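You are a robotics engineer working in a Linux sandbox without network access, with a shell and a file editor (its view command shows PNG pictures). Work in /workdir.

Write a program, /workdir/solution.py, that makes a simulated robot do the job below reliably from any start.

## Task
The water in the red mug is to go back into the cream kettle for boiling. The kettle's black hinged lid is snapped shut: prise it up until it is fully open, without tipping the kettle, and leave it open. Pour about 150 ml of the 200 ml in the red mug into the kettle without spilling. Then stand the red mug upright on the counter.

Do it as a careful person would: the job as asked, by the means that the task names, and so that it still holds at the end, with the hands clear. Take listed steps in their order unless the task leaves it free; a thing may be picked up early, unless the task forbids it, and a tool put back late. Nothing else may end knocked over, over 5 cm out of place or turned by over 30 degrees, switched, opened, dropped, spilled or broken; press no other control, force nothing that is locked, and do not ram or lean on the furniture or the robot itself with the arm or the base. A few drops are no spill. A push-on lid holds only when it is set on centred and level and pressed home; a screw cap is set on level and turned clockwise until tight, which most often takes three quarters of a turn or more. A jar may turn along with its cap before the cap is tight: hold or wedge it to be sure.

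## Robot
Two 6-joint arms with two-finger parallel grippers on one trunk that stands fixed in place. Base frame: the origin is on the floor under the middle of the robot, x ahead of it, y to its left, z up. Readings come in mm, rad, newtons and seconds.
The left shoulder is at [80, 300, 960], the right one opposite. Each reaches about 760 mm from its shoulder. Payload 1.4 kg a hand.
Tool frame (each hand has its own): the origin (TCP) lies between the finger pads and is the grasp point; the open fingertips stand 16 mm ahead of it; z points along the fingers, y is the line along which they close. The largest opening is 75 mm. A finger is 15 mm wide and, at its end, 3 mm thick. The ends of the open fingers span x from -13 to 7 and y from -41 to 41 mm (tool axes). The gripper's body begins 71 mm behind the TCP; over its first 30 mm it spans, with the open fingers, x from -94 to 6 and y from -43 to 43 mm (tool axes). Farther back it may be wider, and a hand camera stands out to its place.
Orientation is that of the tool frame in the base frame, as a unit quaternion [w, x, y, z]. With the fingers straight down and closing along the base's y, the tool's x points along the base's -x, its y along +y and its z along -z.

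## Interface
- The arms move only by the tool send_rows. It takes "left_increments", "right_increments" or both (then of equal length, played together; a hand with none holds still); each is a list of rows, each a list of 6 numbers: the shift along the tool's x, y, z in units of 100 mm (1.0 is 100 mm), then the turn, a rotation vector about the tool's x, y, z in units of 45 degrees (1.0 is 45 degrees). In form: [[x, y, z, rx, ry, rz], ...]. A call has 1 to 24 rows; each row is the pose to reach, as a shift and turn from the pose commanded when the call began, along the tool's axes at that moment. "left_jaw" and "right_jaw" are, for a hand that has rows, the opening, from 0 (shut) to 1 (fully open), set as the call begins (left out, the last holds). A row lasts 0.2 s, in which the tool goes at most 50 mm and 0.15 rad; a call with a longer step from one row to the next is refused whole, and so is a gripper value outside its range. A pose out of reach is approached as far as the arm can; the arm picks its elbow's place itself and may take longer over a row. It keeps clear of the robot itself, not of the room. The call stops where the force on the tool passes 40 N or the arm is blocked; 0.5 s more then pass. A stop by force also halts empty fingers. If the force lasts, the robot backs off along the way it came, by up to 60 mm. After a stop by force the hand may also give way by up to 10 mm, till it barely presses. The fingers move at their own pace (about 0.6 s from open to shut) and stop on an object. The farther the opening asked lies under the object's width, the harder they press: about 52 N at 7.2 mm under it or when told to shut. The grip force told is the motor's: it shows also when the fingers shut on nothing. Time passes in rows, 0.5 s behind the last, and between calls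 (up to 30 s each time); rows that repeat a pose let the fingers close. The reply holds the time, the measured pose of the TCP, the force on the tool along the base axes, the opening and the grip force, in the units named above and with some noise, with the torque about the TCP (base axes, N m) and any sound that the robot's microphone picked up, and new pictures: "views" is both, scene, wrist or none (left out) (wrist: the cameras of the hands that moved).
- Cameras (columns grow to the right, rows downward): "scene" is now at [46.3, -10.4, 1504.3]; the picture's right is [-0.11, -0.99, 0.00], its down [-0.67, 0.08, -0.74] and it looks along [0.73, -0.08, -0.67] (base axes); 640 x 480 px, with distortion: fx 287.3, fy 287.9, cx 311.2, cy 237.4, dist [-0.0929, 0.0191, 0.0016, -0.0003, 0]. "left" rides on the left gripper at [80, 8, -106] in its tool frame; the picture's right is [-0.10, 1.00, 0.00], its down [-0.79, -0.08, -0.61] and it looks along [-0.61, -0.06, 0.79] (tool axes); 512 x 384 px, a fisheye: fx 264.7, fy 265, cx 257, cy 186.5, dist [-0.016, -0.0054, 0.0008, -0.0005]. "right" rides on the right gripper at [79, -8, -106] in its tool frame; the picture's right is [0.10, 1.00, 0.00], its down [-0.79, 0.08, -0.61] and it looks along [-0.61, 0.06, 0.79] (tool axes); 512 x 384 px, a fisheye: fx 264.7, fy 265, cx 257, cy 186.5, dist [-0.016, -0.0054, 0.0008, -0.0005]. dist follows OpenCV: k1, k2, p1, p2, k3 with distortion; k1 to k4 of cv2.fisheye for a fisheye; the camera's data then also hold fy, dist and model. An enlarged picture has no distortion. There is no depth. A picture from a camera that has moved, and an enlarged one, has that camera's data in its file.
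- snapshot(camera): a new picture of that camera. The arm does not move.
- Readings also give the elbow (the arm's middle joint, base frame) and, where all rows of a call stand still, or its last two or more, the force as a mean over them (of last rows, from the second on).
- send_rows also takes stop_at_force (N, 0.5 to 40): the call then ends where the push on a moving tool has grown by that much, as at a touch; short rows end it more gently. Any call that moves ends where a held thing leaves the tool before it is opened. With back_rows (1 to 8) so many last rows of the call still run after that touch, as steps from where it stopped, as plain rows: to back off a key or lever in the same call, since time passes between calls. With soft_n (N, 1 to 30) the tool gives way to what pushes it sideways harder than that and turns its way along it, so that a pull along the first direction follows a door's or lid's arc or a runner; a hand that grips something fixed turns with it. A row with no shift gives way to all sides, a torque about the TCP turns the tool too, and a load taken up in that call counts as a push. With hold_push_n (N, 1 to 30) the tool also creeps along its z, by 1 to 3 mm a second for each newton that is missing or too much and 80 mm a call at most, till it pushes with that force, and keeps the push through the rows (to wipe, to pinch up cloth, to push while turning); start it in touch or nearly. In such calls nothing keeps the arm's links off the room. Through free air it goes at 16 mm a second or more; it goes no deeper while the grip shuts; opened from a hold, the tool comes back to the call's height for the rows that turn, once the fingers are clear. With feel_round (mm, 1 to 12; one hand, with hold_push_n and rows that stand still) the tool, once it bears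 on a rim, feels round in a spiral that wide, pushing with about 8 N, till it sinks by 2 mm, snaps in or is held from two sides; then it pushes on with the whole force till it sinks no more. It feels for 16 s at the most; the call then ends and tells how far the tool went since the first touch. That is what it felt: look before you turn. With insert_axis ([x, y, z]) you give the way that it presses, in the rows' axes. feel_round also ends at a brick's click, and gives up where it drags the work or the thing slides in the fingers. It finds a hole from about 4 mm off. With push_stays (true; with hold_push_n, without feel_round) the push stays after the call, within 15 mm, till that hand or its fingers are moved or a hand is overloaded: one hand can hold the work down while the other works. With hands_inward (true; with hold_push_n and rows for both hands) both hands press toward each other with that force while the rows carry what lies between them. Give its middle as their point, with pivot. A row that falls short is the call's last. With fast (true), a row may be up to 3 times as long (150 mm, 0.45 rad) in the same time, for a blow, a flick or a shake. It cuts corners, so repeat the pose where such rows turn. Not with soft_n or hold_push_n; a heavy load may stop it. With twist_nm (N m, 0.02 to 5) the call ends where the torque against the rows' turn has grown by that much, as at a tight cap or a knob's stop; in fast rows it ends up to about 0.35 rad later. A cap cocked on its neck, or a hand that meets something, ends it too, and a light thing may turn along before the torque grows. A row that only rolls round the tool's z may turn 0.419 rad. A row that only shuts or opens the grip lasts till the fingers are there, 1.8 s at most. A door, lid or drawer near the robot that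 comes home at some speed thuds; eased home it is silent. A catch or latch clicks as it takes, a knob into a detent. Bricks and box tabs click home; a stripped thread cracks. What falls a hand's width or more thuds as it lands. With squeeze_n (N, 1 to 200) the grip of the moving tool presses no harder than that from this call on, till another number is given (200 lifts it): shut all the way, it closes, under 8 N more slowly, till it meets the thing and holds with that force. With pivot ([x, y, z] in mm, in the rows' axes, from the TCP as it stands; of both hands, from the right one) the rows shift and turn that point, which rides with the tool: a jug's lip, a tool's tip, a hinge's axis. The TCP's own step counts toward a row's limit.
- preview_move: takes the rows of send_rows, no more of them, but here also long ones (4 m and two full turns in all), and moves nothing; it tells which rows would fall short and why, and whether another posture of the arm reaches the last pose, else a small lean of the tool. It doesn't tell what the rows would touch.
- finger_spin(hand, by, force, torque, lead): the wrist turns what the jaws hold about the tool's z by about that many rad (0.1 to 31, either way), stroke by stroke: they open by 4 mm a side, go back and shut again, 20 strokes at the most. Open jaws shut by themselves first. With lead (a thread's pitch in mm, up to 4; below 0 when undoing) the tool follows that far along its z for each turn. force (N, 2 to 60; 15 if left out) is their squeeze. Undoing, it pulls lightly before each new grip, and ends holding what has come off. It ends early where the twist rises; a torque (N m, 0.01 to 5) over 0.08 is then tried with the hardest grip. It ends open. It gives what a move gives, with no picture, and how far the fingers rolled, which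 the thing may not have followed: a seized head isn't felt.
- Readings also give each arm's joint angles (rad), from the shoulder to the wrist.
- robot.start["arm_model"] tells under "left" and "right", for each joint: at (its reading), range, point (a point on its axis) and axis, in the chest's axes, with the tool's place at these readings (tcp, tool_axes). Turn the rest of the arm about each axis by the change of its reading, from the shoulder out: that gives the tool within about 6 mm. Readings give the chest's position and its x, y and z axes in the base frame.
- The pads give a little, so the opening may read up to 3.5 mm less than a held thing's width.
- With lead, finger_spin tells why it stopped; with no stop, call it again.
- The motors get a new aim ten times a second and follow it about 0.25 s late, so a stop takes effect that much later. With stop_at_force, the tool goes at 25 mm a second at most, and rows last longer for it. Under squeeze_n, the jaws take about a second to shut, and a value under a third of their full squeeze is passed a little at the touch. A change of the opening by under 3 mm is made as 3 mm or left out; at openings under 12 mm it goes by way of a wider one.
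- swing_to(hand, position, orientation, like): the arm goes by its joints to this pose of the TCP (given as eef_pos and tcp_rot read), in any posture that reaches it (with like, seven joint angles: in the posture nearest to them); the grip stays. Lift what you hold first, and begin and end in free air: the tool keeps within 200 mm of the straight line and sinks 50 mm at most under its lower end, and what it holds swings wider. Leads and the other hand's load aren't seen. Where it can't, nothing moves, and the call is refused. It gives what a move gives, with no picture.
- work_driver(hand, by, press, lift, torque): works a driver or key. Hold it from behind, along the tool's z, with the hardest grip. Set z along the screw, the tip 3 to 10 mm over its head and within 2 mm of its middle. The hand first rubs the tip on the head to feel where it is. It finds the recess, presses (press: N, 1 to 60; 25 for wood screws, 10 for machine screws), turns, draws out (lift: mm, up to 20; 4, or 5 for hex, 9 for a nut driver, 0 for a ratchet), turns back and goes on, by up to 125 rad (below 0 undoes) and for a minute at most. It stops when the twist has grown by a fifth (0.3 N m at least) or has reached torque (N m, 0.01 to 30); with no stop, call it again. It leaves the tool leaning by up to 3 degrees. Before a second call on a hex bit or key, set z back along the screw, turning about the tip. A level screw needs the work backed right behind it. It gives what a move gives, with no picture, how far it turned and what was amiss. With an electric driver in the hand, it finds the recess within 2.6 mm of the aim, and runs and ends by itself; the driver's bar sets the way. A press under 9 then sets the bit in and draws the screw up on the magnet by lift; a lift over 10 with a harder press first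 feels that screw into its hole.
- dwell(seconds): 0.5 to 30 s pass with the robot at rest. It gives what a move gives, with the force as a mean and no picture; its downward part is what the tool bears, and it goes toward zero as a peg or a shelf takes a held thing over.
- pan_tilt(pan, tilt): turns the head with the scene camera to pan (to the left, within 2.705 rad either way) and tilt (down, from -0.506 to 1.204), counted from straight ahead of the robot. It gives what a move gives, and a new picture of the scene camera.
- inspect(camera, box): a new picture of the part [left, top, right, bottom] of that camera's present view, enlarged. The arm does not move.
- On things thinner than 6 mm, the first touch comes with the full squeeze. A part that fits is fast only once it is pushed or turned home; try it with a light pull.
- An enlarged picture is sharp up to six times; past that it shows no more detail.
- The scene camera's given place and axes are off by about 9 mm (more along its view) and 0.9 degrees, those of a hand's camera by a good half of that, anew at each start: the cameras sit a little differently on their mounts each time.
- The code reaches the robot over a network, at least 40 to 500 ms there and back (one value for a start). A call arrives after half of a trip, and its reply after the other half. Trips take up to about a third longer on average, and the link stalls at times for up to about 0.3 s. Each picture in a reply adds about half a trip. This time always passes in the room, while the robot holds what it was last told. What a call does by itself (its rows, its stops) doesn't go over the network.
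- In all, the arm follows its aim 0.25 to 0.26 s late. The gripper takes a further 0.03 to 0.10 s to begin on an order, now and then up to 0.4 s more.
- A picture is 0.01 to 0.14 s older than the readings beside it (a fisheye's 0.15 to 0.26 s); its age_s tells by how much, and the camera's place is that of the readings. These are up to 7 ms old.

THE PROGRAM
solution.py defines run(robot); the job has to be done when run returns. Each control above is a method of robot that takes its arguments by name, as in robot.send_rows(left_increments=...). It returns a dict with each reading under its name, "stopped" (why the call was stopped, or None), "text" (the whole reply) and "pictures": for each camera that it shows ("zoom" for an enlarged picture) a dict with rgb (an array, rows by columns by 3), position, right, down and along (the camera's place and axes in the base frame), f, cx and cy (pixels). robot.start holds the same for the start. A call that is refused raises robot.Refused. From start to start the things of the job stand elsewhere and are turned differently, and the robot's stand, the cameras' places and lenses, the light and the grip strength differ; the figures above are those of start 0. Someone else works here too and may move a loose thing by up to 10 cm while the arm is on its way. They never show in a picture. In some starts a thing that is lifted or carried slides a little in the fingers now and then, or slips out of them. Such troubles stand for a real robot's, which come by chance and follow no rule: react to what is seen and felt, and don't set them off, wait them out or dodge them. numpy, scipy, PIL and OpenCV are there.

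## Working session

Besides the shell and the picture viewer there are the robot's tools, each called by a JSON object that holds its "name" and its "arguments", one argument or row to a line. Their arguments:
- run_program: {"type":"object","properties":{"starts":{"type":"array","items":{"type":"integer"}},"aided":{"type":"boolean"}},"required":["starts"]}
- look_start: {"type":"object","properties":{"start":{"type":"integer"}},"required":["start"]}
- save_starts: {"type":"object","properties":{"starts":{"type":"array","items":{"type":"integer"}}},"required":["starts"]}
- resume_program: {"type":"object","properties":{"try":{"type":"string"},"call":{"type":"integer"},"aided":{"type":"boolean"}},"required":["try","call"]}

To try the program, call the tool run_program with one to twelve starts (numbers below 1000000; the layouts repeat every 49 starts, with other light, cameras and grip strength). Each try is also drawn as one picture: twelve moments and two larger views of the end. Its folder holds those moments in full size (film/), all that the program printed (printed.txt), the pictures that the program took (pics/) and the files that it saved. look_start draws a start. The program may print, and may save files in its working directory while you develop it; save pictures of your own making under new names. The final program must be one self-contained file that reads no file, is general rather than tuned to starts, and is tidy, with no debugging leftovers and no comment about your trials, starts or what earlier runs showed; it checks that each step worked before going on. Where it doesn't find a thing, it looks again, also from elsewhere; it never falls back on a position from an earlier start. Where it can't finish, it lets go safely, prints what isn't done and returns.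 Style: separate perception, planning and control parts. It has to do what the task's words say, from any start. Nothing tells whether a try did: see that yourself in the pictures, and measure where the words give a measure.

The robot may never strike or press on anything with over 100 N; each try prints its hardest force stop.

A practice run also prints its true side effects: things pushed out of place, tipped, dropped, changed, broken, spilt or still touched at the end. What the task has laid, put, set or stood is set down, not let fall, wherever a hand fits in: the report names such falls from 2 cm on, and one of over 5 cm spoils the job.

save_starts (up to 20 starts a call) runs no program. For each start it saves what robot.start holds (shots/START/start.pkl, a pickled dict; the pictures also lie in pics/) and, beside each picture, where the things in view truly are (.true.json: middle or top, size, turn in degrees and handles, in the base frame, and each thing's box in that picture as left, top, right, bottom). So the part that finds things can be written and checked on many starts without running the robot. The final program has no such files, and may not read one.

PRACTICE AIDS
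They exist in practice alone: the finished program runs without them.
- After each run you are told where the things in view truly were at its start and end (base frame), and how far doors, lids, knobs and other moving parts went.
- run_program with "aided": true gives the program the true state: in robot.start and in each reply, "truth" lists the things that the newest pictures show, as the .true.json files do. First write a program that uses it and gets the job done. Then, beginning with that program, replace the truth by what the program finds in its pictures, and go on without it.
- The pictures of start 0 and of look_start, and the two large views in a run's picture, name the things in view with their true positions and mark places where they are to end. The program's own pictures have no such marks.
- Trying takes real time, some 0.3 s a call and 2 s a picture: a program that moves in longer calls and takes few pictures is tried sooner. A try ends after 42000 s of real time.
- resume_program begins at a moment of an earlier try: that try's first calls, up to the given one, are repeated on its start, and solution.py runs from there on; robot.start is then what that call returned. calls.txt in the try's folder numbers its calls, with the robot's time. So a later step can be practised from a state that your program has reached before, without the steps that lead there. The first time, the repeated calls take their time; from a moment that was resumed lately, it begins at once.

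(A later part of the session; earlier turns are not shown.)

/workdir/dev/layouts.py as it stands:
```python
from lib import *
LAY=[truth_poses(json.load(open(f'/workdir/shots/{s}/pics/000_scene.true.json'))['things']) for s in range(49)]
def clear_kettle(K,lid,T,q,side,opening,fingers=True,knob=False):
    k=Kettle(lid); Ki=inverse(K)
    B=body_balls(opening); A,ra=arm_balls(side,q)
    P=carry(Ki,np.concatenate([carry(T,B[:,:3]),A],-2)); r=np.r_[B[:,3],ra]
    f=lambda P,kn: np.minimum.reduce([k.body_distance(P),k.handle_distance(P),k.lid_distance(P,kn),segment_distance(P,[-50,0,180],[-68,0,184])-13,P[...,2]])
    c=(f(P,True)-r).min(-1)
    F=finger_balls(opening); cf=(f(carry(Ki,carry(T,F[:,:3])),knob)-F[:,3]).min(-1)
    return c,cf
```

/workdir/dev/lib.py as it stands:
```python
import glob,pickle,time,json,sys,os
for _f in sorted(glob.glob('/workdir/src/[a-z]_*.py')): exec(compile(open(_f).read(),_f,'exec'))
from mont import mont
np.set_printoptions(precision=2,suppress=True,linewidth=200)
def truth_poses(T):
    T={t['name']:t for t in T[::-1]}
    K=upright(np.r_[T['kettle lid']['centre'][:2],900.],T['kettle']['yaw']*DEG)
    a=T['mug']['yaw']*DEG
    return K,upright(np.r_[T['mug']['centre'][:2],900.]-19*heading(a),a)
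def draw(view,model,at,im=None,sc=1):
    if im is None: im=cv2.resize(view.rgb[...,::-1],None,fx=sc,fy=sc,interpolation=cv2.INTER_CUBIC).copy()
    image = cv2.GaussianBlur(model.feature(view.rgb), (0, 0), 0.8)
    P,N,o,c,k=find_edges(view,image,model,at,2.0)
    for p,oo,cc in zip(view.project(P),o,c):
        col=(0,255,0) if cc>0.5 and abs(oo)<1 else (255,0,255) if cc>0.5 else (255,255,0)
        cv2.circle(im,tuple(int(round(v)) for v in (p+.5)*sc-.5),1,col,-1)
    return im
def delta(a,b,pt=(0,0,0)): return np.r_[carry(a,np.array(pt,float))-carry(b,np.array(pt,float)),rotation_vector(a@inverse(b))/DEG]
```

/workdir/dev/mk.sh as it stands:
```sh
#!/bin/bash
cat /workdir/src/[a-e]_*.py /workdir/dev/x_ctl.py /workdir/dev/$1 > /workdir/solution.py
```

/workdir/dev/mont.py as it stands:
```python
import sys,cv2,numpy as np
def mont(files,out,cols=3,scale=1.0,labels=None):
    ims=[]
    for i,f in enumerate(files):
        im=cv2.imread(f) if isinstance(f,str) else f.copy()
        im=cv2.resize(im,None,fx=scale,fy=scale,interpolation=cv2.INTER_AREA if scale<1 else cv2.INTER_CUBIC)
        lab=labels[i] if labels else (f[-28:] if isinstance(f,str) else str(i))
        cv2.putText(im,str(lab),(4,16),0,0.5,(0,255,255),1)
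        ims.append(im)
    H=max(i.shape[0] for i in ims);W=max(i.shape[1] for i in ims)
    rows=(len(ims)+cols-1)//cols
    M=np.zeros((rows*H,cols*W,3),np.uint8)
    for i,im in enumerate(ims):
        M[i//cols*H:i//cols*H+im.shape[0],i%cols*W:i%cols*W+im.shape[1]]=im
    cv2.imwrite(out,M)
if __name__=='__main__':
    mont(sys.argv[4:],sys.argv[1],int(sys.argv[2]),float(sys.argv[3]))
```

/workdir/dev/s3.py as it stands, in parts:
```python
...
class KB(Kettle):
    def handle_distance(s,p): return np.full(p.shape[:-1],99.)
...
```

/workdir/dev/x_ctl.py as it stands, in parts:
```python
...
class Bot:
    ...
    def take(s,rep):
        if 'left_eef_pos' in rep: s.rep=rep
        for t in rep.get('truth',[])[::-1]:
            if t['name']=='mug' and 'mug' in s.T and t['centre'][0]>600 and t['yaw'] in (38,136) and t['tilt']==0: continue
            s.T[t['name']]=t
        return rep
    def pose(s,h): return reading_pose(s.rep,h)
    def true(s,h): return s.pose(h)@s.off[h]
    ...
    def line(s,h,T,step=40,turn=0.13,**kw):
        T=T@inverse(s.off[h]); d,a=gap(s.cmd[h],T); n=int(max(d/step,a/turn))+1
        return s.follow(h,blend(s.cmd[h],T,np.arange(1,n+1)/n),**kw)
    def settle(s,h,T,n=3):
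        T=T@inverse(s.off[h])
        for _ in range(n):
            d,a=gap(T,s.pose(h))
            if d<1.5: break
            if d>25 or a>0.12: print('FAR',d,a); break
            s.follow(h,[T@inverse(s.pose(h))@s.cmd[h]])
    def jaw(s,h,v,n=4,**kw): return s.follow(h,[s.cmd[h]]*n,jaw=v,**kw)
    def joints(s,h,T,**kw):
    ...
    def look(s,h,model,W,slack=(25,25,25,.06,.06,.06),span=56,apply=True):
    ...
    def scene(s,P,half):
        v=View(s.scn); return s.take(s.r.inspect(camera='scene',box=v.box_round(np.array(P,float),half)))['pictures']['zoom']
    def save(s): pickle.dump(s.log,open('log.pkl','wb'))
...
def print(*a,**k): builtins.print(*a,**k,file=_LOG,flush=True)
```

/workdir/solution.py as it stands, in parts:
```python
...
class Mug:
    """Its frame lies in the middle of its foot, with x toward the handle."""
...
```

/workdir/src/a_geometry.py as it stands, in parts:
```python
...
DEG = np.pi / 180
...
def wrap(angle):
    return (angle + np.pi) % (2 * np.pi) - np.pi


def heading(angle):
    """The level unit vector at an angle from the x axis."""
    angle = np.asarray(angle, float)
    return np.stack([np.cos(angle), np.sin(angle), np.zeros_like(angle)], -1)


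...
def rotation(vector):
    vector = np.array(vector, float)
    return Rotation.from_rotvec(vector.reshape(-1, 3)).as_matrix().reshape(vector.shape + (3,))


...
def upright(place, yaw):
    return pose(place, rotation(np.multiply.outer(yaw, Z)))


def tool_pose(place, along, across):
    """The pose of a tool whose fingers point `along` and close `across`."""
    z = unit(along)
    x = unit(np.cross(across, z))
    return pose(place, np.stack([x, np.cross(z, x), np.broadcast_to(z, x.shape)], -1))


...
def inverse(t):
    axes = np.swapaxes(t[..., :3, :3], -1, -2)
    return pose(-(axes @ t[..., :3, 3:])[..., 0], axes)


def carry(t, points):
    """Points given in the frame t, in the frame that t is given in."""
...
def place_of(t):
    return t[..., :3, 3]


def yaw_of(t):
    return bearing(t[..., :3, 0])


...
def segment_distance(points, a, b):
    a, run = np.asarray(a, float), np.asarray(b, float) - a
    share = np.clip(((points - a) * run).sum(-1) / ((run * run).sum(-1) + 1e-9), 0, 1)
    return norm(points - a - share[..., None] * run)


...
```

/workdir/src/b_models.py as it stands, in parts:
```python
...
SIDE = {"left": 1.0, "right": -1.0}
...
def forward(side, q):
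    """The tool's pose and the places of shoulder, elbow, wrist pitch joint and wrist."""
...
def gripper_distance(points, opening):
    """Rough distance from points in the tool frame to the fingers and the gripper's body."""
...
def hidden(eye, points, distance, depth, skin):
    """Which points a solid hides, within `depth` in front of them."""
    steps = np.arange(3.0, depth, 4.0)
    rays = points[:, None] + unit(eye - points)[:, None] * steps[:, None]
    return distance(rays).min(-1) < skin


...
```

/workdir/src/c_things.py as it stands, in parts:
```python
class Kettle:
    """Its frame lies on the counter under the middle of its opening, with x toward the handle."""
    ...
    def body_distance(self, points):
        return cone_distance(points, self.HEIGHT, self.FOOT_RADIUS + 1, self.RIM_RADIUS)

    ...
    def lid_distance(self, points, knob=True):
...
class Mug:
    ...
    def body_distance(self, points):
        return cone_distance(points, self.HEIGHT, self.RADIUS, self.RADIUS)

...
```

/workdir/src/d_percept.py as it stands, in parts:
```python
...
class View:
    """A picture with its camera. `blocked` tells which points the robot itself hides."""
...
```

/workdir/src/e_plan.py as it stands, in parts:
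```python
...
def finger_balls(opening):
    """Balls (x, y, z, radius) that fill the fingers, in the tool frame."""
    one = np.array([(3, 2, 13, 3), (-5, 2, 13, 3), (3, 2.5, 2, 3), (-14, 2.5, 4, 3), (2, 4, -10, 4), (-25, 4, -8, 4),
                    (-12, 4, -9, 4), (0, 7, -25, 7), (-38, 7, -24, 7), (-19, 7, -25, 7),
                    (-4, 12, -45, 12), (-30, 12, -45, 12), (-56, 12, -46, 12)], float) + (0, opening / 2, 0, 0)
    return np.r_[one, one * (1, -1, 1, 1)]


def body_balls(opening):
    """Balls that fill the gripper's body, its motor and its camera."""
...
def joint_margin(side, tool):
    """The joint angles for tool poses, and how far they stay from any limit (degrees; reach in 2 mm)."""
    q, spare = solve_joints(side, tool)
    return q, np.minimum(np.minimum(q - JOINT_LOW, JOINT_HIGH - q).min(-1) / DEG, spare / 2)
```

View /workdir/start0/pics/000_scene.png

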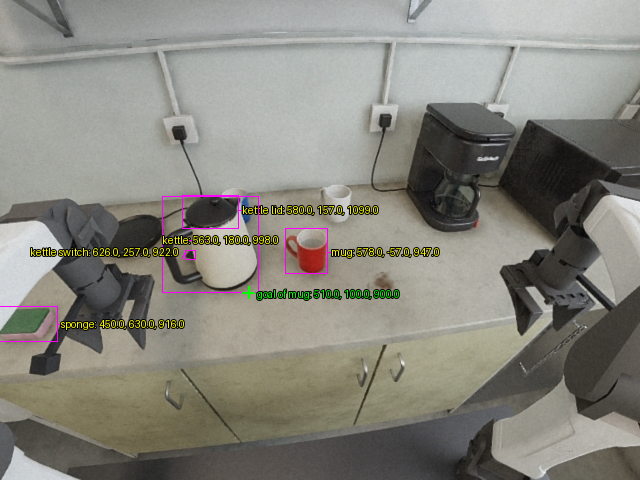

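```bash
cd /workdir; python3 -c "
import json
d=json.load(open('shots/0/pics/000_scene.true.json'))
for t in d['things']: print(t)
print([k for k in d if k!='things'])
"
cat > dev/s5.py <<'E'
from layouts import *
def grid(*a): return [x.ravel() for x in np.meshgrid(*a,indexing='ij')]
def side_pose(place,az,pit): return tool_pose(place,heading(az)*np.cos(pit)[:,None]-np.sin(pit)[:,None]*Z,heading(az+np.pi/2))
def mug_at(tilt,head,aim,lift):
    h=np.interp(tilt,[0,30*DEG,46*DEG,75*DEG],[115,75,52,28])+lift
    lip=np.stack([aim+0*h,0*h,196+h],-1)-np.interp(tilt,[0,46*DEG,75*DEG],[30,18,12])*heading(head)
    return upright(lip,head)@pose((0,0,0),rotation(tilt*Y))@pose((-38,0,-95))
ring=np.concatenate([np.c_[heading(np.arange(12)*30*DEG)[:,:2]*37,np.full(12,z)] for z in (3,33,63,92)])
head,aim,lift,dl,sg,pit=grid(np.arange(0,360,15)*DEG,(-12.,),(0.,20),np.arange(75,286,15)*DEG,(1,-1),np.array([20,30,45,60,75])*DEG)
G=side_pose(37.3*heading(dl)+82*Z,dl+sg*np.pi/2,pit)@pose((0,0,0))
k=Kettle(82*DEG); cl=np.full(len(head),99.); TT=[]
for t in np.array([38,58,78])*DEG:
    Mp=mug_at(t,head,aim,lift); T=Mp@G; TT.append(T)
    B=np.r_[body_balls(5),finger_balls(5)]; P=np.concatenate([carry(T,B[:,:3]),carry(Mp,ring)],-2); r=np.r_[B[:,3],np.full(48,3)]
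    d=np.minimum.reduce([k.body_distance(P),k.handle_distance(P),k.lid_distance(P),segment_distance(P,[-50,0,180],[-68,0,184])-13])
    cl=np.minimum(cl,(d-r).min(-1))
print((cl>12).sum(),len(cl))
paz,ppit=grid(np.arange(0,360,10)*DEG,np.array([20,30,45,60,75])*DEG)
for s,(K,M) in enumerate(LAY):
    out=[]
    for side in SIDE:
        m=np.min([joint_margin(side,K@T)[1] for T in TT],0); sc=np.minimum(m,cl-6)
        pk={}
        for g in (1,-1):
            T=side_pose(place_of(M)+37.3*heading(paz-g*np.pi/2)+82*Z,paz,ppit); mm=np.minimum(joint_margin(side,T)[1],joint_margin(side,pose((0,0,60))@T)[1])
            for p in np.unique(ppit): pk[g,p]=mm[ppit==p].max()
        pick=np.array([pk[g,p] for g,p in zip(sg,pit)])
        both=np.minimum(sc,pick); i=np.argmax(np.minimum(sc,10)-lift/10-np.abs(dl-np.pi))
        out.append(f'{side[0]} pour {sc[lift==0].max():3.0f} {sc.max():3.0f} both {both.max():3.0f} | l{lift[i]:2.0f} d{dl[i]/DEG*sg[i]%360:3.0f} sg{sg[i]:2d} p{pit[i]/DEG:2.0f} h{wrap(head[i]+yaw_of(K))/DEG:4.0f}')
    print(s,place_of(K)[:2].astype(int),round(yaw_of(K)/DEG),*out,sep='\t')
E
dev/r s5
```

```text
{'name': 'kettle lid', 'centre': [580.0, 157.0, 1099.0], 'handles': [[590.0, 145.0, 1122.0]], 'moves': 'turns', 'axis': [-0.8, -0.6, 0.0], 'pivot': [545.0, 204.0, 1099.0], 'now': -0.0, 'shut_open': [0.0, 82.0], 'box': [182, 195, 238, 228]}
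{'name': 'mug', 'centre': [578.0, -57.0, 947.0], 'size': [116.0, 78.0, 95.0], 'yaw': 64.0, 'tilt': 0, 'foot_top_z': [900.0, 995.0], 'handles': [[601.0, -9.0, 955.0]], 'box': [285, 228, 327, 273]}
{'name': 'kettle', 'centre': [563.0, 180.0, 998.0], 'size': [219.0, 156.0, 196.0], 'yaw': 127.0, 'tilt': 0, 'foot_top_z': [900.0, 1096.0], 'handles': [[507.0, 255.0, 1013.0]], 'box': [162, 196, 258, 292]}
{'name': 'tea counter', 'top': [510.0, 100.0, 900.0], 'size': [1200.0, 300.0], 'yaw': -90.0}
{'name': 'kettle switch', 'centre': [626.0, 257.0, 922.0], 'handles': [[628.0, 262.0, 926.0]], 'moves': 'turns', 'axis': [-0.92, 0.4, 0.0], 'pivot': [611.0, 221.0, 922.0], 'now': -0.0, 'shut_open': [0.0, 14.0], 'box': [185, 250, 195, 259]}
{'name': 'sponge', 'centre': [450.0, 630.0, 916.0], 'corners': [[417.0, 587.0, 929.0], [477.0, 583.0, 903.0], [483.0, 673.0, 903.0], [423.0, 677.0, 903.0]], 'top_z': 932.0, 'box': [-2, 306, 57, 341]}
{'name': 'coffee machine switch', 'centre': [645.0, -608.0, 923.0], 'handles': [[642.0, -609.0, 915.0]], 'moves': 'turns', 'axis': [0.55, -0.83, 0.0], 'pivot': [646.0, -607.0, 923.0], 'now': -7.0, 'shut_open': [-7.0, 7.0]}
['time_s']
586 7200
0	[580 157]	127	l pour   1   3 both   3 | l 0 d150 sg 1 p20 h 157	r pour  -2  -2 both  -2 | l 0 d135 sg 1 p20 h 172
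1	[446  49]	115	l pour  -5   3 both   3 | l20 d210 sg 1 p20 h  55	r pour   8  20 both  20 | l 0 d180 sg 1 p20 h 160
2	[541 171]	120	l pour   5   8 both   5 | l20 d120 sg 1 p45 h-180	r pour   2   7 both   7 | l20 d120 sg 1 p20 h-180
3	[464 148]	88	l pour   8  20 both  20 | l 0 d165 sg 1 p20 h 133	r pour   8  20 both  20 | l 0 d180 sg 1 p20 h 133
4	[541 279]	-78	l pour   8  20 both  20 | l 0 d180 sg-1 p20 h-123	r pour -29 -29 both -29 | l 0 d120 sg-1 p20 h -78
5	[401 175]	-89	l pour   8  20 both  20 | l 0 d180 sg-1 p20 h-134	r pour  -3  -1 both  -1 | l 0 d120 sg-1 p30 h-134
6	[498 212]	-87	l pour   8  20 both  20 | l 0 d180 sg-1 p20 h-132	r pour -11 -11 both -11 | l 0 d120 sg-1 p20 h-117
7	[551 188]	-2	l pour   8  18 both -23 | l 0 d180 sg 1 p20 h  43	r pour   3   3 both   3 | l 0 d135 sg-1 p20 h -77
8	[544 208]	121	l pour   5  11 both  10 | l20 d120 sg 1 p45 h-179	r pour  -3  -3 both  -3 | l 0 d135 sg 1 p20 h 166
9	[545 -31]	77	l pour   7  10 both -23 | l20 d135 sg 1 p20 h 122	r pour   8  20 both  20 | l 0 d180 sg 1 p20 h 122
10	[516 146]	-56	l pour   8  20 both  20 | l 0 d180 sg-1 p20 h-101	r pour   2   8 both   8 | l20 d120 sg-1 p20 h-116
11	[542 172]	100	l pour   8  14 both  14 | l 0 d165 sg 1 p20 h 145	r pour   6   7 both   7 | l 0 d150 sg 1 p20 h 145
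12	[493  74]	55	l pour   8  20 both  20 | l 0 d180 sg 1 p20 h 100	r pour   8  18 both  18 | l 0 d180 sg 1 p20 h 100
13	[565  78]	103	l pour   5   5 both -32 | l 0 d150 sg 1 p20 h 148	r pour   8  18 both  18 | l 0 d165 sg 1 p20 h 148
14	[576  90]	54	l pour   8  20 both -42 | l 0 d180 sg 1 p20 h  99	r pour   7  15 both  15 | l20 d150 sg 1 p20 h 129
15	[535 145]	7	l pour   8  20 both  18 | l 0 d180 sg 1 p20 h  52	r pour   8  16 both  16 | l 0 d150 sg-1 p20 h -38
16	[581  45]	95	l pour   2   6 both  -0 | l20 d135 sg 1 p20 h 140	r pour   8  20 both  20 | l 0 d165 sg 1 p20 h 140
17	[544 193]	83	l pour   8  20 both  20 | l 0 d165 sg 1 p20 h 128	r pour   3   3 both   3 | l 0 d135 sg 1 p20 h 158
18	[525 163]	-173	l pour  -8  -0 both  -0 | l20 d210 sg-1 p20 h -98	r pour -11 -11 both -11 | l 0 d120 sg 1 p20 h-143
19	[598 156]	134	l pour  -0  -0 both -43 | l 0 d135 sg 1 p20 h 179	r pour  -7  -7 both  -7 | l 0 d135 sg 1 p20 h 164
20	[581  94]	143	l pour  -4  -4 both  -5 | l 0 d120 sg 1 p30 h-172	r pour   1   7 both   7 | l20 d120 sg 1 p20 h-172
21	[547 150]	80	l pour   8  20 both  20 | l 0 d165 sg 1 p20 h 125	r pour   7  13 both  13 | l20 d135 sg 1 p20 h 155
22	[556 123]	90	l pour   8  20 both  20 | l 0 d165 sg 1 p20 h 135	r pour   8  16 both  16 | l 0 d150 sg 1 p20 h 135
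23	[597 210]	178	l pour  -5  -5 both -35 | l 0 d120 sg-1 p30 h 133	r pour -26 -26 both -26 | l 0 d135 sg-1 p20 h -62
24	[569 244]	-175	l pour -14  -7 both  -7 | l20 d210 sg-1 p20 h -85	r pour -28 -28 both -28 | l 0 d135 sg 1 p20 h 155
25	[609 172]	-101	l pour   8  20 both  20 | l 0 d165 sg-1 p20 h-146	r pour -26 -23 both -23 | l20 d120 sg-1 p20 h-101
26	[499 187]	-96	l pour   8  20 both  20 | l 0 d180 sg-1 p20 h-141	r pour -11 -11 both -11 | l 0 d120 sg-1 p20 h-126
27	[551  63]	101	l pour   5   5 both   5 | l 0 d150 sg 1 p20 h 146	r pour   8  20 both  20 | l 0 d165 sg 1 p20 h 146
28	[464 196]	-77	l pour   8  20 both   7 | l 0 d180 sg-1 p20 h-122	r pour  -5  -2 both  -2 | l20 d120 sg-1 p20 h-122
29	[531 119]	-149	l pour   5  11 both  11 | l20 d120 sg-1 p45 h 151	r pour -19 -19 both -19 | l 0 d135 sg 1 p30 h-149
30	[564 144]	98	l pour   8  17 both   6 | l 0 d150 sg 1 p20 h 143	r pour   7   9 both   9 | l 0 d150 sg 1 p20 h 143
31	[536 295]	-132	l pour   5  11 both   9 | l20 d165 sg-1 p20 h-162	r pour -36 -36 both -36 | l 0 d120 sg 1 p20 h-177
32	[559 178]	69	l pour   8  20 both -13 | l 0 d180 sg 1 p20 h 114	r pour   3   3 both   3 | l 0 d135 sg 1 p20 h 144
33	[526 219]	-128	l pour   8  11 both  11 | l 0 d165 sg-1 p20 h-173	r pour -23 -23 both -23 | l 0 d135 sg-1 p20 h -53
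34	[589 116]	-79	l pour   8  20 both  20 | l 0 d180 sg-1 p20 h-124	r pour  -5  -5 both  -5 | l 0 d135 sg-1 p20 h-109
35	[554 135]	82	l pour   8  20 both -22 | l 0 d165 sg 1 p20 h 127	r pour   8  14 both  14 | l 0 d150 sg 1 p20 h 127
36	[512  57]	19	l pour   8  20 both   4 | l 0 d180 sg 1 p20 h  64	r pour   8  20 both  20 | l 0 d180 sg-1 p20 h -26
37	[566 143]	33	l pour   8  20 both  -3 | l 0 d180 sg 1 p20 h  78	r pour   5   7 both   7 | l 0 d150 sg-1 p20 h -57
38	[507 163]	-73	l pour   8  20 both  -4 | l 0 d180 sg-1 p20 h-118	r pour  -3   4 both   4 | l20 d120 sg-1 p20 h-118
39	[597 110]	-48	l pour   8  20 both -46 | l 0 d180 sg-1 p20 h -93	r pour   2   6 both   6 | l20 d120 sg-1 p20 h -93
40	[539 282]	102	l pour   8  20 both  20 | l 0 d165 sg 1 p20 h 147	r pour -23 -23 both -23 | l 0 d120 sg-1 p20 h -78
41	[562 184]	-162	l pour  -6  -4 both -11 | l 0 d120 sg-1 p45 h 138	r pour -21 -20 both -20 | l 0 d120 sg 1 p30 h-162
42	[505 152]	56	l pour   8  20 both -20 | l 0 d180 sg 1 p20 h 101	r pour   7  16 both  16 | l20 d150 sg 1 p20 h 131
43	[519 122]	135	l pour  -8  -2 both  -2 | l20 d210 sg 1 p20 h  60	r pour   8  16 both  16 | l 0 d150 sg 1 p20 h-180
44	[569 167]	2	l pour   8  20 both -29 | l 0 d180 sg 1 p20 h  47	r pour   3   3 both   3 | l 0 d135 sg-1 p20 h -73
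45	[538 119]	-89	l pour   8  20 both  -8 | l 0 d180 sg-1 p20 h-134	r pour  -5  -2 both  -2 | l 0 d135 sg-1 p20 h-119
46	[581  12]	68	l pour   8  14 both -32 | l 0 d150 sg 1 p20 h 113	r pour   8  20 both  20 | l 0 d180 sg 1 p20 h 113
47	[604 123]	90	l pour   8  11 both  11 | l 0 d150 sg 1 p20 h 135	r pour   3   3 both   3 | l 0 d135 sg 1 p20 h 165
48	[541 193]	-153	l pour   3   5 both   2 | l 0 d120 sg-1 p45 h 147	r pour -21 -20 both -20 | l 0 d120 sg 1 p30 h-153
```

```bash
cd /workdir; ls runs | tail -30 | tr '\n' ' '; cut -c1-150 runs/014_start12/calls.txt | sed -n 10,60p; cat runs/014_start12/trace.txt | cut -c1-170
```

```text
008_start6 008_start7 008_start9 009_start17 010_start17 011_start17 012_start12 012_start29 012_start3 012_start41 012_start45 012_start6 013_start1 013_start29 013_start3 013_start41 013_start45 013_start5 013_start6 013_start9 014_start12 014_start17 014_start29 015_start12 015_start29 015_start45 015_start6 016_start12 016_start29 016_start6 10 18.9 s send_rows
11 21.3 s send_rows
12 22.4 s send_rows
13 23.6 s send_rows
14 24.7 s send_rows
15 25.9 s send_rows
16 27.6 s send_rows
17 28.8 s send_rows
18 29.9 s send_rows
19 32.3 s send_rows
20 35.3 s send_rows
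21 37.5 s send_rows
22 39.5 s send_rows
23 41.6 s send_rows
24 42.7 s send_rows
25 45.1 s send_rows
26 47.1 s send_rows
27 48.3 s send_rows
28 50.1 s send_rows
29 51.5 s send_rows
30 52.9 s send_rows
31 54.2 s send_rows
32 54.7 s inspect
33 56.4 s send_rows
34 59.4 s dwell
35 61.9 s send_rows
36 63.1 s send_rows
37 64.8 s send_rows
38 67.7 s dwell
39 70.2 s send_rows
40 71.5 s send_rows
41 73.2 s send_rows
42 76.2 s dwell
q [ 51.6  -5.7 100.3  74.5  -0.    0. ] 140.16049872529965
q [-51.6  -5.7 100.3  74.5   0.   -0. ] 140.16049872529965
grasp 270.0 20.0 34.37429360914039
q [-24.7 -14.   98.   26.4  -9.6   3.5] 133.15749476265887
look left 0.58 off(tool) [-13.7  -0.6 -17.1   2.1  -6.2   3.4] base [-9.2  6.  19.  -1.5 -6.5 -3.1]
look left 0.81 off(tool) [-12.4  -8.5 -18.7  -0.9  -5.1   4.2] base [-13.7  -0.6  19.7   0.9  -6.5  -0.9]
look left 0.86 off(tool) [-13.6 -11.3 -14.6  -1.8  -5.5   4.5] base [-11.8  -4.   19.3   0.9  -7.3   0.1]
 left t 32.3 p-cmd [ 2.9 -1.5 -1.3 -0.1  0.2 -0.1] F [3.0, -1.7, 2.2] M [0.04, 0.03, 0.07] w 22.1 53.0
     lid 17.0 tilt 0 slid [-0.4  1.3 -1. ] F [-2.7, 0.7, 1.0] w 22.1
30     lid 26.9 tilt 0 slid [-0.4  1.3 -1. ] F [-0.8, -0.1, 0.0] w 22.1
40     lid 36.2 tilt 0 slid [-1.8  1.6 -2. ] F [-3.1, 1.5, -0.3] w 22.1
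50     lid 45.9 tilt 0 slid [-2.8  0.6 -2. ] F [-1.0, 0.8, 2.8] w 22.1
look left 0.6 off(tool) [-3.7 -9.9 -5.6  0.1 -5.6  6.8] base [-3.8  0.7 11.3  2.1 -8.2  2.7]
60     lid 55.6 tilt 0 slid [-4.6 -1.8 -4. ] F [2.8, -0.7, 3.1] w 22.1
70     lid 65.5 tilt 0 slid [-10.7  -4.8  -7. ] F [3.9, -1.0, 3.9] w 22.1
look left 0.52 off(tool) [-24.4   3.1  -1.4  -2.   -5.3   2.8] base [19.7 14.2  3.6  2.2 -2.5  5.3]
74     lid 69.5 tilt 0 slid [-12.1  -4.5  -8. ] F [2.9, -0.6, 2.9] w 22.1
78     lid 74.0 tilt 0 slid [-14.5  -5.2  -9. ] F [2.7, -0.3, 3.7] w 22.1
82     lid 78.2 tilt 1 slid [-16.8  -5.8 -10. ] F [1.2, -0.9, 3.2] w 22.1
86     lid 82.0 tilt 1 slid [-22.2  -7.5 -11. ] F [3.1, -0.2, 3.8] w 22.1
open     lid 81.8 tilt 0 slid [-21.2  -8.5 -11. ] F [2.3, 0.2, 2.3] w 34.1
dwell     lid 81.7 tilt 0 slid [-21.2  -8.5 -11. ] F [1.4, -0.1, 2.8] w 34.1
shut     lid 80.9 tilt 0 slid [-21.2  -8.5 -11. ] F [0.4, 0.1, 0.0] w 23.1
('to', 81)     lid 76.3 tilt 0 slid [-21.5  -8.1 -12. ] F [-0.5, 0.1, -0.7] w 23.1
open     lid 75.8 tilt 0 slid [-21.5  -8.1 -12. ] F [-2.4, 0.1, -1.6] w 34.2
dwell     lid 75.8 tilt 0 slid [-21.5  -8.1 -12. ] F [-1.3, 0.0, -1.4] w 34.2
shut     lid 75.8 tilt 0 slid [-21.5  -8.1 -12. ] F [-1.1, 0.0, 0.2] w 23.1
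('to', 76)     lid 70.7 tilt 0 slid [-20.5  -7.1 -12. ] F [-3.8, 1.7, 0.5] w 23.1
open     lid 2.9 tilt 0 slid [-20.5  -7.1 -12. ] F [-1.8, 0.1, -0.5] w 34.2
dwell     lid 2.9 tilt 0 slid [-20.5  -7.1 -12. ] F [-0.9, 1.6, -2.6] w 34.2
```

```bash
cd /workdir; cat > dev/e5.py <<'E'
def side_pose(place,az,pit): return tool_pose(place,heading(az)*np.cos(pit)[...,None]-np.sin(pit)[...,None]*Z,heading(az+np.pi/2))
def mug_at(tilt,head,aim,lift):
    h=np.interp(tilt,[0,30*DEG,46*DEG,75*DEG],[115,75,52,28])+lift
    lip=np.stack([aim+0*h,0*h,196+h],-1)-np.interp(tilt,[0,46*DEG,75*DEG],[30,18,12])*heading(head)
    return upright(lip,head)@pose((0,0,0),rotation(tilt*Y))@pose((-38,0,-95))
def run(robot):
    b=Bot(robot); h='left'
    b.line(h,b.cmd[h]@pose((0,0,-70))); print('lid',b.T['kettle lid']['now'])
    b.joints(h,forward(h,[0.5,-0.5,1.7,0.7,0,0])[0]); b.joints(h,forward(h,[0.9,-0.1,1.75,1.3,0,0])[0])
    b.scn=b.take(robot.snapshot(camera='scene'))['pictures']['scene']
    h='right'; K=b.K(); M=b.M(); pit=np.array(25*DEG); sg=1
    best=None
    for az in np.arange(0,360,5)*DEG:
        r=az-sg*np.pi/2
        T=side_pose(place_of(M)+37.3*heading(r)+84*Z,az,pit)@pose((0,0,-2))
        m=min(joint_margin(h,T)[1],joint_margin(h,pose((0,0,70))@T)[1],abs(wrap(r-yaw_of(M)))/DEG-40)
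        if best is None or m>best[0]: best=m,T,r
    m,G,r=best; print('pick',m,r/DEG)
    b.joints(h,pose((0,0,70))@G@pose((0,0,-30)),jaw=0.45); b.look(h,Mug(),M)
    P=pose((0,0,35))@G; b.line(h,P); b.settle(h,P); b.look(h,Mug(),M,span=20); b.settle(h,P)
    b.line(h,G,step=10); b.settle(h,G); b.look(h,Mug(),M,span=12); b.settle(h,G)
    def st(t=''): print(t,'mug',{k:v for k,v in b.T['mug'].items() if k not in ('name','box','handles')},'lid',b.T['kettle lid']['now'],'F',b.rep[h+'_force'],'M',b.rep[h+'_moment'],'w',b.rep[h+'_width'])
    st('before'); b.jaw(h,0,n=5); st('shut'); b.look(h,Mug(),M,span=12,apply=False)
    hold=inverse(upright(place_of(M),r+np.pi))@G
    b.line(h,pose((0,0,60))@G,step=15); st('lifted'); b.look(h,Mug(),b.true(h)@inverse(G)@M,span=12,apply=False)
    b.log.append(dict(zoom=b.scene(b.T['mug']['centre'],120),T=dict(b.T),read=b.pose(h)))
    head=100*DEG-yaw_of(K)-12*DEG
    at=lambda t,lift=0: K@mug_at(np.array(t*DEG),head,-12.,lift)@hold
    P=pose(-110*heading(head+yaw_of(K))+(0,0,0))@at(0,-20)
    b.line(h,pose((0,0,place_of(P)[2]-place_of(G)[2]))@G,step=20); b.line(h,P,step=20,turn=.06); st('up')
    b.line(h,at(20),step=15,turn=.06)
    for t in (30,38,44,48,52,56,60,64,68,72,75):
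        b.line(h,at(t),step=8,turn=.02); st(t)
        want=at(t)@inverse(hold); print('   want',carry(want,np.array([0,0,47.5])))
        b.log.append(dict(zoom=b.scene(carry(K,np.array([0,0,220.])),150),T=dict(b.T),read=b.pose(h),want=want))
        if t in (30,52,75): b.look(h,Mug(),b.true(h)@inverse(G)@M,span=12,apply=False)
    b.line(h,at(50),step=10,turn=.06); b.line(h,at(20),step=15,turn=.06); b.line(h,P,step=20,turn=.06); st('back')
    b.line(h,pose((0,0,60))@G,step=20,turn=.06);b.log.append(dict(zoom=b.scene(b.T['mug']['centre'],120),T=dict(b.T),read=b.pose(h)))
    b.line(h,pose((0,0,8))@G,step=15); st('near'); b.line(h,pose((0,0,-2))@G,step=4); st('down'); b.jaw(h,.45); b.line(h,pose((0,0,70))@G); st('end')
    b.save()
E
dev/mk.sh e5.py
```

```text
(no output)
```

{"name": "resume_program", "arguments": {
  "try": "014_start12",
  "call": 34,
  "aided": true
}}

```text
start 12: the program ran to its end; ended at 156 s after 58 calls; force stops 0; side effects: mug red tipped; spilled 25 ml or g; mug red is still touched; something was spilt; picture: runs/017_start12/film.png
truly, at the start (base frame, mm): kettle lid middle [493.0, 74.0, 1099.0], turned to -0.0 degrees (shut 0.0, open 82.0); mug middle [409.0, -200.0, 947.0], turned 93.0 degrees; kettle middle [509.0, 97.0, 998.0], turned 55.0 degrees; tea counter top [560.0, -150.0, 900.0], turned -90.0 degrees; sponge middle [500.0, 380.0, 916.0]; kettle switch middle [602.0, 60.0, 922.0], turned to -0.0 degrees (shut 0.0, open 14.0); left tea cupboard door middle [395.0, 245.0, 477.0], turned to 0.0 degrees (shut 0.0, open 100.0); middle tea cupboard door middle [395.0, -230.0, 477.0], turned to 0.0 degrees (shut 0.0, open 100.0)
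truly, at the end (base frame, mm): kettle lid middle [507.0, 101.0, 1156.0], turned to 81.9 degrees (shut 0.0, open 82.0); mug middle [433.0, -177.0, 966.0], turned 113.0 degrees; kettle middle [491.0, 86.0, 998.0], turned 44.0 degrees; tea counter top [560.0, -150.0, 900.0], turned -90.0 degrees; mug middle [750.0, -335.0, 947.0], turned 38.0 degrees; sponge middle [500.0, 380.0, 916.0]; mug middle [750.0, -16.0, 947.0], turned 136.0 degrees
truly, parts that move: kettle lid turns from 0 (shut) to 82 (open) degrees: -0 at the start, -0 to 82 on the way, 81.9 at the end; kettle switch turns from 0 (shut) to 14 (open) degrees: -0 at the start, -0 to -0 on the way, 0 at the end; left tea cupboard door turns from 0 (shut) to 100 (open) degrees: 0 at the start, 0 to 0 on the way, 0 at the end; middle tea cupboard door turns from 0 (shut) to 100 (open) degrees: 0 at the start, 0 to 0 on the way, 0 at the end
```

```bash
cd /workdir; cut -c1-250 runs/017_start12/trace.txt; cat runs/017_start12/printed.txt | tail -5
```

```text
lid 82.0
q [ 28.6 -28.6  97.4  40.1   0.    0. ] 131.44181359277576
q [ 51.6  -5.7 100.3  74.5  -0.    0. ] 140.16049872529965
pick 41.98394336741302 -50.0
q [-11.5 -16.6 118.3  25.2  45.2 -28. ] 200.28391609500318
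look right 0.79 off(tool) [ 24.6 -15.1 -14.2  -3.1 -11.7   6.5] base [ -8.7 -26.5 -16.   13.   -4.5  -0. ]
look right 0.64 off(tool) [ 10.  -10.3 -11.2  -2.2  -7.    4. ] base [ -4.5 -17.6   0.1   8.   -2.3   0.2]
look right 0.93 off(tool) [10.  -3.2  5.2 -0.3  2.4 -0.6] base [  1.9  -3.7 -10.9  -1.8   1.6   0.4]
FAR 20.036515517395696 0.1861668850218196
before mug {'centre': [409.0, -200.0, 947.0], 'size': [116.0, 78.0, 95.0], 'yaw': 93.0, 'tilt': 0, 'foot_top_z': [900.0, 995.0]} lid 82.0 F [0.3, -1.3, 2.3] M [0.07, 0.06, 0.02] w 33.5
shut mug {'centre': [419.0, -192.0, 952.0], 'size': [116.0, 78.0, 95.0], 'yaw': 86.0, 'tilt': 8, 'foot_top_z': [898.0, 1005.0]} lid 82.0 F [-1.1, -2.3, 5.9] M [-0.09, 0.58, 0.13] w 13.3
look right 0.97 off(tool) [19.4 -6.8  1.6 -2.8  8.5  2.4] base [ -1.6 -11.8 -16.8  -2.7   8.8   0.5]
lifted mug {'centre': [408.0, -207.0, 987.0], 'size': [116.0, 78.0, 95.0], 'yaw': 80.0, 'tilt': 12, 'foot_top_z': [926.0, 1047.0]} lid 82.0 F [-0.4, 1.5, -9.8] M [-0.27, -0.23, -0.12] w 11.8
look right 0.96 off(tool) [17.2 -0.3 12.5 -0.1 19.  -0.8] base [  1.7   2.1 -21.1 -12.   14.7   1.3]
up mug {'centre': [459.0, -123.0, 1116.0], 'size': [116.0, 78.0, 95.0], 'yaw': 43.0, 'tilt': 14, 'foot_top_z': [1057.0, 1174.0]} lid 82.0 F [1.4, 0.1, -2.0] M [-0.14, 0.12, 0.13] w 11.7
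30 mug {'centre': [473.0, -5.0, 1130.0], 'size': [116.0, 78.0, 95.0], 'yaw': 46.0, 'tilt': 38, 'foot_top_z': [1056.0, 1204.0]} lid 82.0 F [-0.5, -0.2, -3.5] M [0.06, 0.04, 0.06] w 11.7
   want [ 459.1  -20.9 1148.9]
look right 0.84 off(tool) [17.7 -0.5 11.3  0.2 17.3 -1. ] base [  2.2 -11.3 -17.6  -1.5  14.9  -8.8]
   TEXT ["right hand out of reach, approached as far as the arm can: row 2 (row 2: the arm can't take that pose from this posture; short by 3.0 mm and 0.035 rad)"]
38 mug {'centre': [472.0, -5.0, 1129.0], 'size': [116.0, 78.0, 95.0], 'yaw': 46.0, 'tilt': 38, 'foot_top_z': [1055.0, 1204.0]} lid 82.0 F [-0.7, -1.0, -4.2] M [0.04, 0.04, 0.06] w 11.7
   want [ 459.1  -21.4 1145.5]
   TEXT ["right hand out of reach, approached as far as the arm can: row 6 (row 6: the arm can't take that pose from this posture; short by 4.0 mm and 0.035 rad)"]
44 mug {'centre': [473.0, -6.0, 1130.0], 'size': [116.0, 78.0, 95.0], 'yaw': 46.0, 'tilt': 42, 'foot_top_z': [1054.0, 1206.0]} lid 82.0 F [1.2, 2.0, -1.2] M [-0.03, 0.16, 0.07] w 11.7
   want [ 459.1  -20.9 1143.1]
48 mug {'centre': [473.0, -5.0, 1125.0], 'size': [116.0, 78.0, 95.0], 'yaw': 45.0, 'tilt': 45, 'foot_top_z': [1048.0, 1203.0]} lid 82.0 F [-0.9, -1.2, -3.4] M [0.04, 0.07, 0.02] w 11.7
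   want [ 459.1  -20.4 1142.8]
52 mug {'centre': [474.0, -3.0, 1128.0], 'size': [116.0, 78.0, 95.0], 'yaw': 45.0, 'tilt': 47, 'foot_top_z': [1050.0, 1206.0]} lid 82.0 F [0.5, 0.3, -2.3] M [0.06, 0.06, 0.04] w 11.7
   want [ 459.2  -19.7 1143.7]
look right 0.87 off(tool) [17.7 -0.5 11.8  0.2 17.9 -0.9] base [  3.3 -14.2 -15.4  -1.6  13.5 -11.7]
   TEXT ["right hand out of reach, approached as far as the arm can: row 4 (row 4: the arm can't take that pose from this posture; short by 3.0 mm and 0.017 rad)"]
56 mug {'centre': [475.0, -4.0, 1125.0], 'size': [116.0, 78.0, 95.0], 'yaw': 44.0, 'tilt': 50, 'foot_top_z': [1047.0, 1204.0]} lid 82.0 F [-0.7, -0.2, -2.7] M [0.06, 0.09, 0.0] w 11.7
   want [ 459.2  -18.6 1144.7]
   TEXT ["right hand out of reach, approached as far as the arm can: row 4 (row 4: the arm can't take that pose from this posture; short by 3.0 mm and 0.017 rad)"]
60 mug {'centre': [475.0, -3.0, 1126.0], 'size': [116.0, 78.0, 95.0], 'yaw': 43.0, 'tilt': 53, 'foot_top_z': [1047.0, 1205.0]} lid 82.0 F [-1.0, -1.0, -3.0] M [0.08, 0.04, 0.04] w 11.7
   want [ 459.2  -17.3 1145.6]
64 mug {'centre': [475.0, -2.0, 1127.0], 'size': [116.0, 78.0, 95.0], 'yaw': 42.0, 'tilt': 56, 'foot_top_z': [1048.0, 1206.0]} lid 82.0 F [0.2, -0.3, -2.1] M [0.12, 0.1, 0.08] w 11.7
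   want [ 459.3  -15.7 1146.4]
   TEXT ["right hand out of reach, approached as far as the arm can: row 3 (row 3: the arm can't take that pose from this posture; short by 4.0 mm and 0.017 rad)"]
68 mug {'centre': [476.0, -1.0, 1127.0], 'size': [116.0, 78.0, 95.0], 'yaw': 41.0, 'tilt': 58, 'foot_top_z': [1048.0, 1206.0]} lid 81.9 F [-0.3, 0.8, -1.5] M [0.06, 0.12, 0.08] w 11.6
   want [ 459.4  -13.8 1147.2]
72 mug {'centre': [478.0, 0.0, 1128.0], 'size': [116.0, 78.0, 95.0], 'yaw': 39.0, 'tilt': 62, 'foot_top_z': [1048.0, 1207.0]} lid 81.9 F [-1.7, -1.2, -2.7] M [0.12, 0.02, -0.01] w 11.6
   want [ 459.4  -11.6 1147.9]
75 mug {'centre': [477.0, 1.0, 1129.0], 'size': [116.0, 78.0, 95.0], 'yaw': 38.0, 'tilt': 64, 'foot_top_z': [1050.0, 1208.0]} lid 81.9 F [-2.7, -1.6, -2.6] M [0.06, 0.04, 0.0] w 11.6
   want [ 459.5   -9.8 1148.4]
look right 0.93 off(tool) [18.1  0.4 11.3  0.2 17.6 -1.1] base [  3.3 -17.9 -11.1  -1.3   9.1 -15. ]
back mug {'centre': [465.0, -132.0, 1080.0], 'size': [116.0, 78.0, 95.0], 'yaw': 37.0, 'tilt': 17, 'foot_top_z': [1015.0, 1144.0]} lid 81.9 F [6.2, 3.6, 2.2] M [-0.27, 0.15, -0.05] w 10.7
near mug {'centre': [447.0, -161.0, 967.0], 'size': [116.0, 78.0, 95.0], 'yaw': 87.0, 'tilt': 43, 'foot_top_z': [885.0, 1049.0]} lid 81.9 F [-4.4, -3.7, 13.6] M [-1.18, 1.57, -0.09] w 9.5
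down mug {'centre': [449.0, -163.0, 968.0], 'size': [116.0, 78.0, 95.0], 'yaw': 86.0, 'tilt': 44, 'foot_top_z': [885.0, 1050.0]} lid 81.9 F [-11.4, -4.4, 24.2] M [-3.08, 3.34, -0.71] w 9.4
end mug {'centre': [433.0, -177.0, 965.0], 'size': [116.0, 78.0, 95.0], 'yaw': 113.0, 'tilt': 60, 'foot_top_z': [881.0, 1050.0]} lid 81.9 F [2.7, -0.1, -2.1] M [0.03, 0.05, 0.01] w 33.4
```

View /workdir/runs/017_start12/film.png

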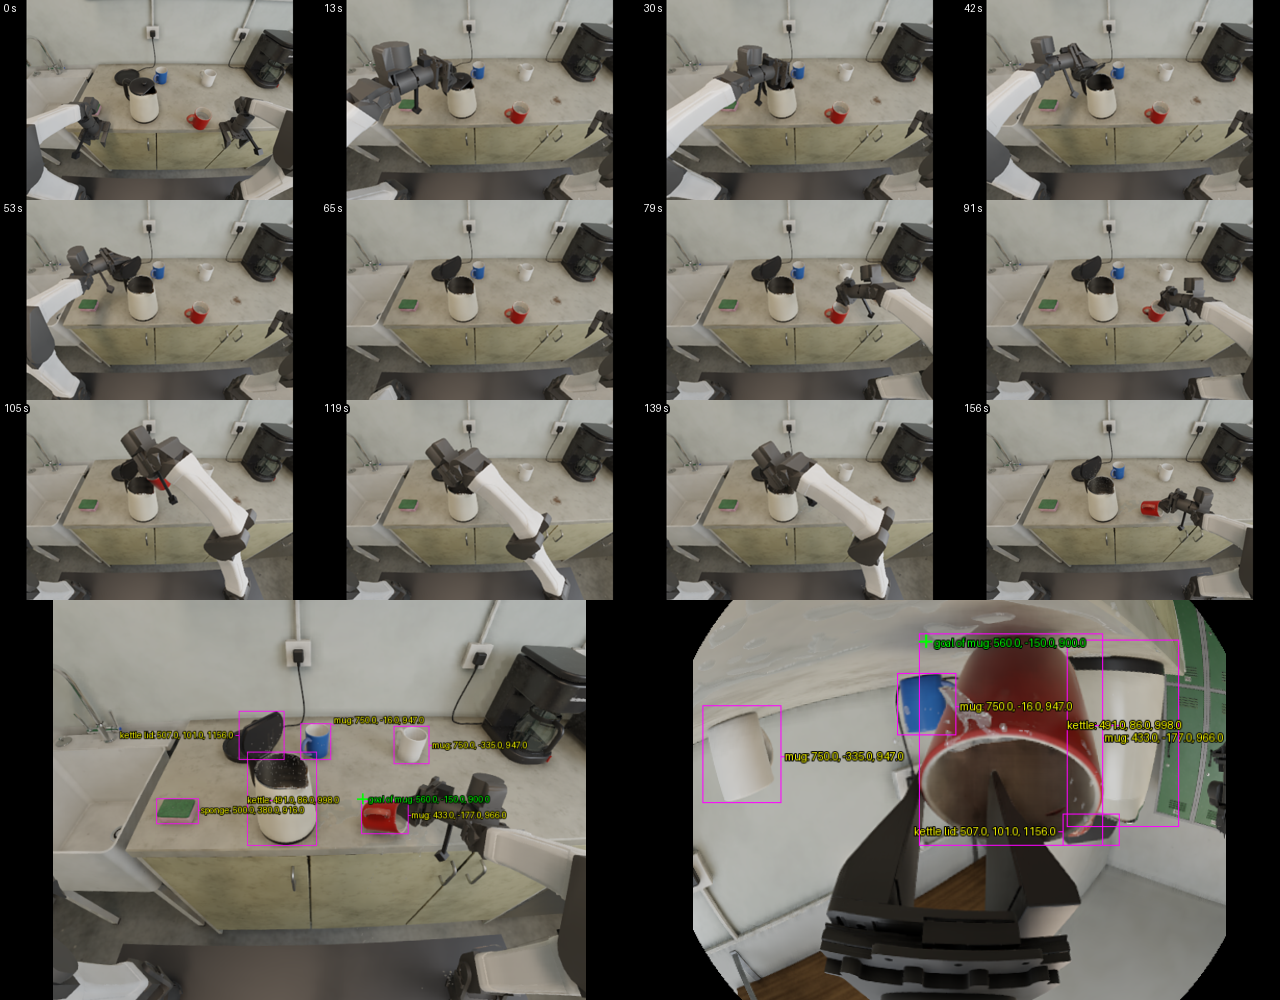

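```bash
cd /workdir; cat > dev/v1.py <<'E'
from lib import *
L=pickle.load(open(sys.argv[1]+'/log.pkl','rb')); ims=[]
for e in L:
    if 'pic' in e:
        R=e['read']; T=R@e['off']; w=e['width']
        v=View(e['pic'],T@inverse(e['mount'])@inverse(R),lambda eye,P: hidden(carry(inverse(T),eye),carry(inverse(T),P),lambda p:gripper_distance(p,w),400,3))
        ims.append(draw(v,Mug() if e['model']=='Mug' else Kettle(),e['W'])); print(e['q']/DEG,e['sc'])
mont(ims[:12],'out/v1.png',3,0.9)
E
dev/r v1 runs/017_start12
```

```text
[-11.8  -16.21 117.97  25.5   44.51 -28.02] 0.7860484070165803
[  4.7   -7.91 114.08  24.69  24.22 -28.59] 0.6376512913879115
[  0.17  -9.22 127.88   9.    30.53 -26.87] 0.9270811921783857
[  0.4   -9.8  127.31   9.68  30.53 -26.41] 0.9747357063658737
[ -7.28 -13.01 123.87  17.19  39.29 -23.32] 0.9641548900500588
[ 51.11  41.48  18.11  75.29 -55.82   4.93] 0.8438483250261879
[ 53.23  43.72  18.28  72.48 -61.32  -3.9 ] 0.8685176412598425
[ 56.32  49.79  15.7   66.52 -71.8  -21.2 ] 0.9260973568791265
```

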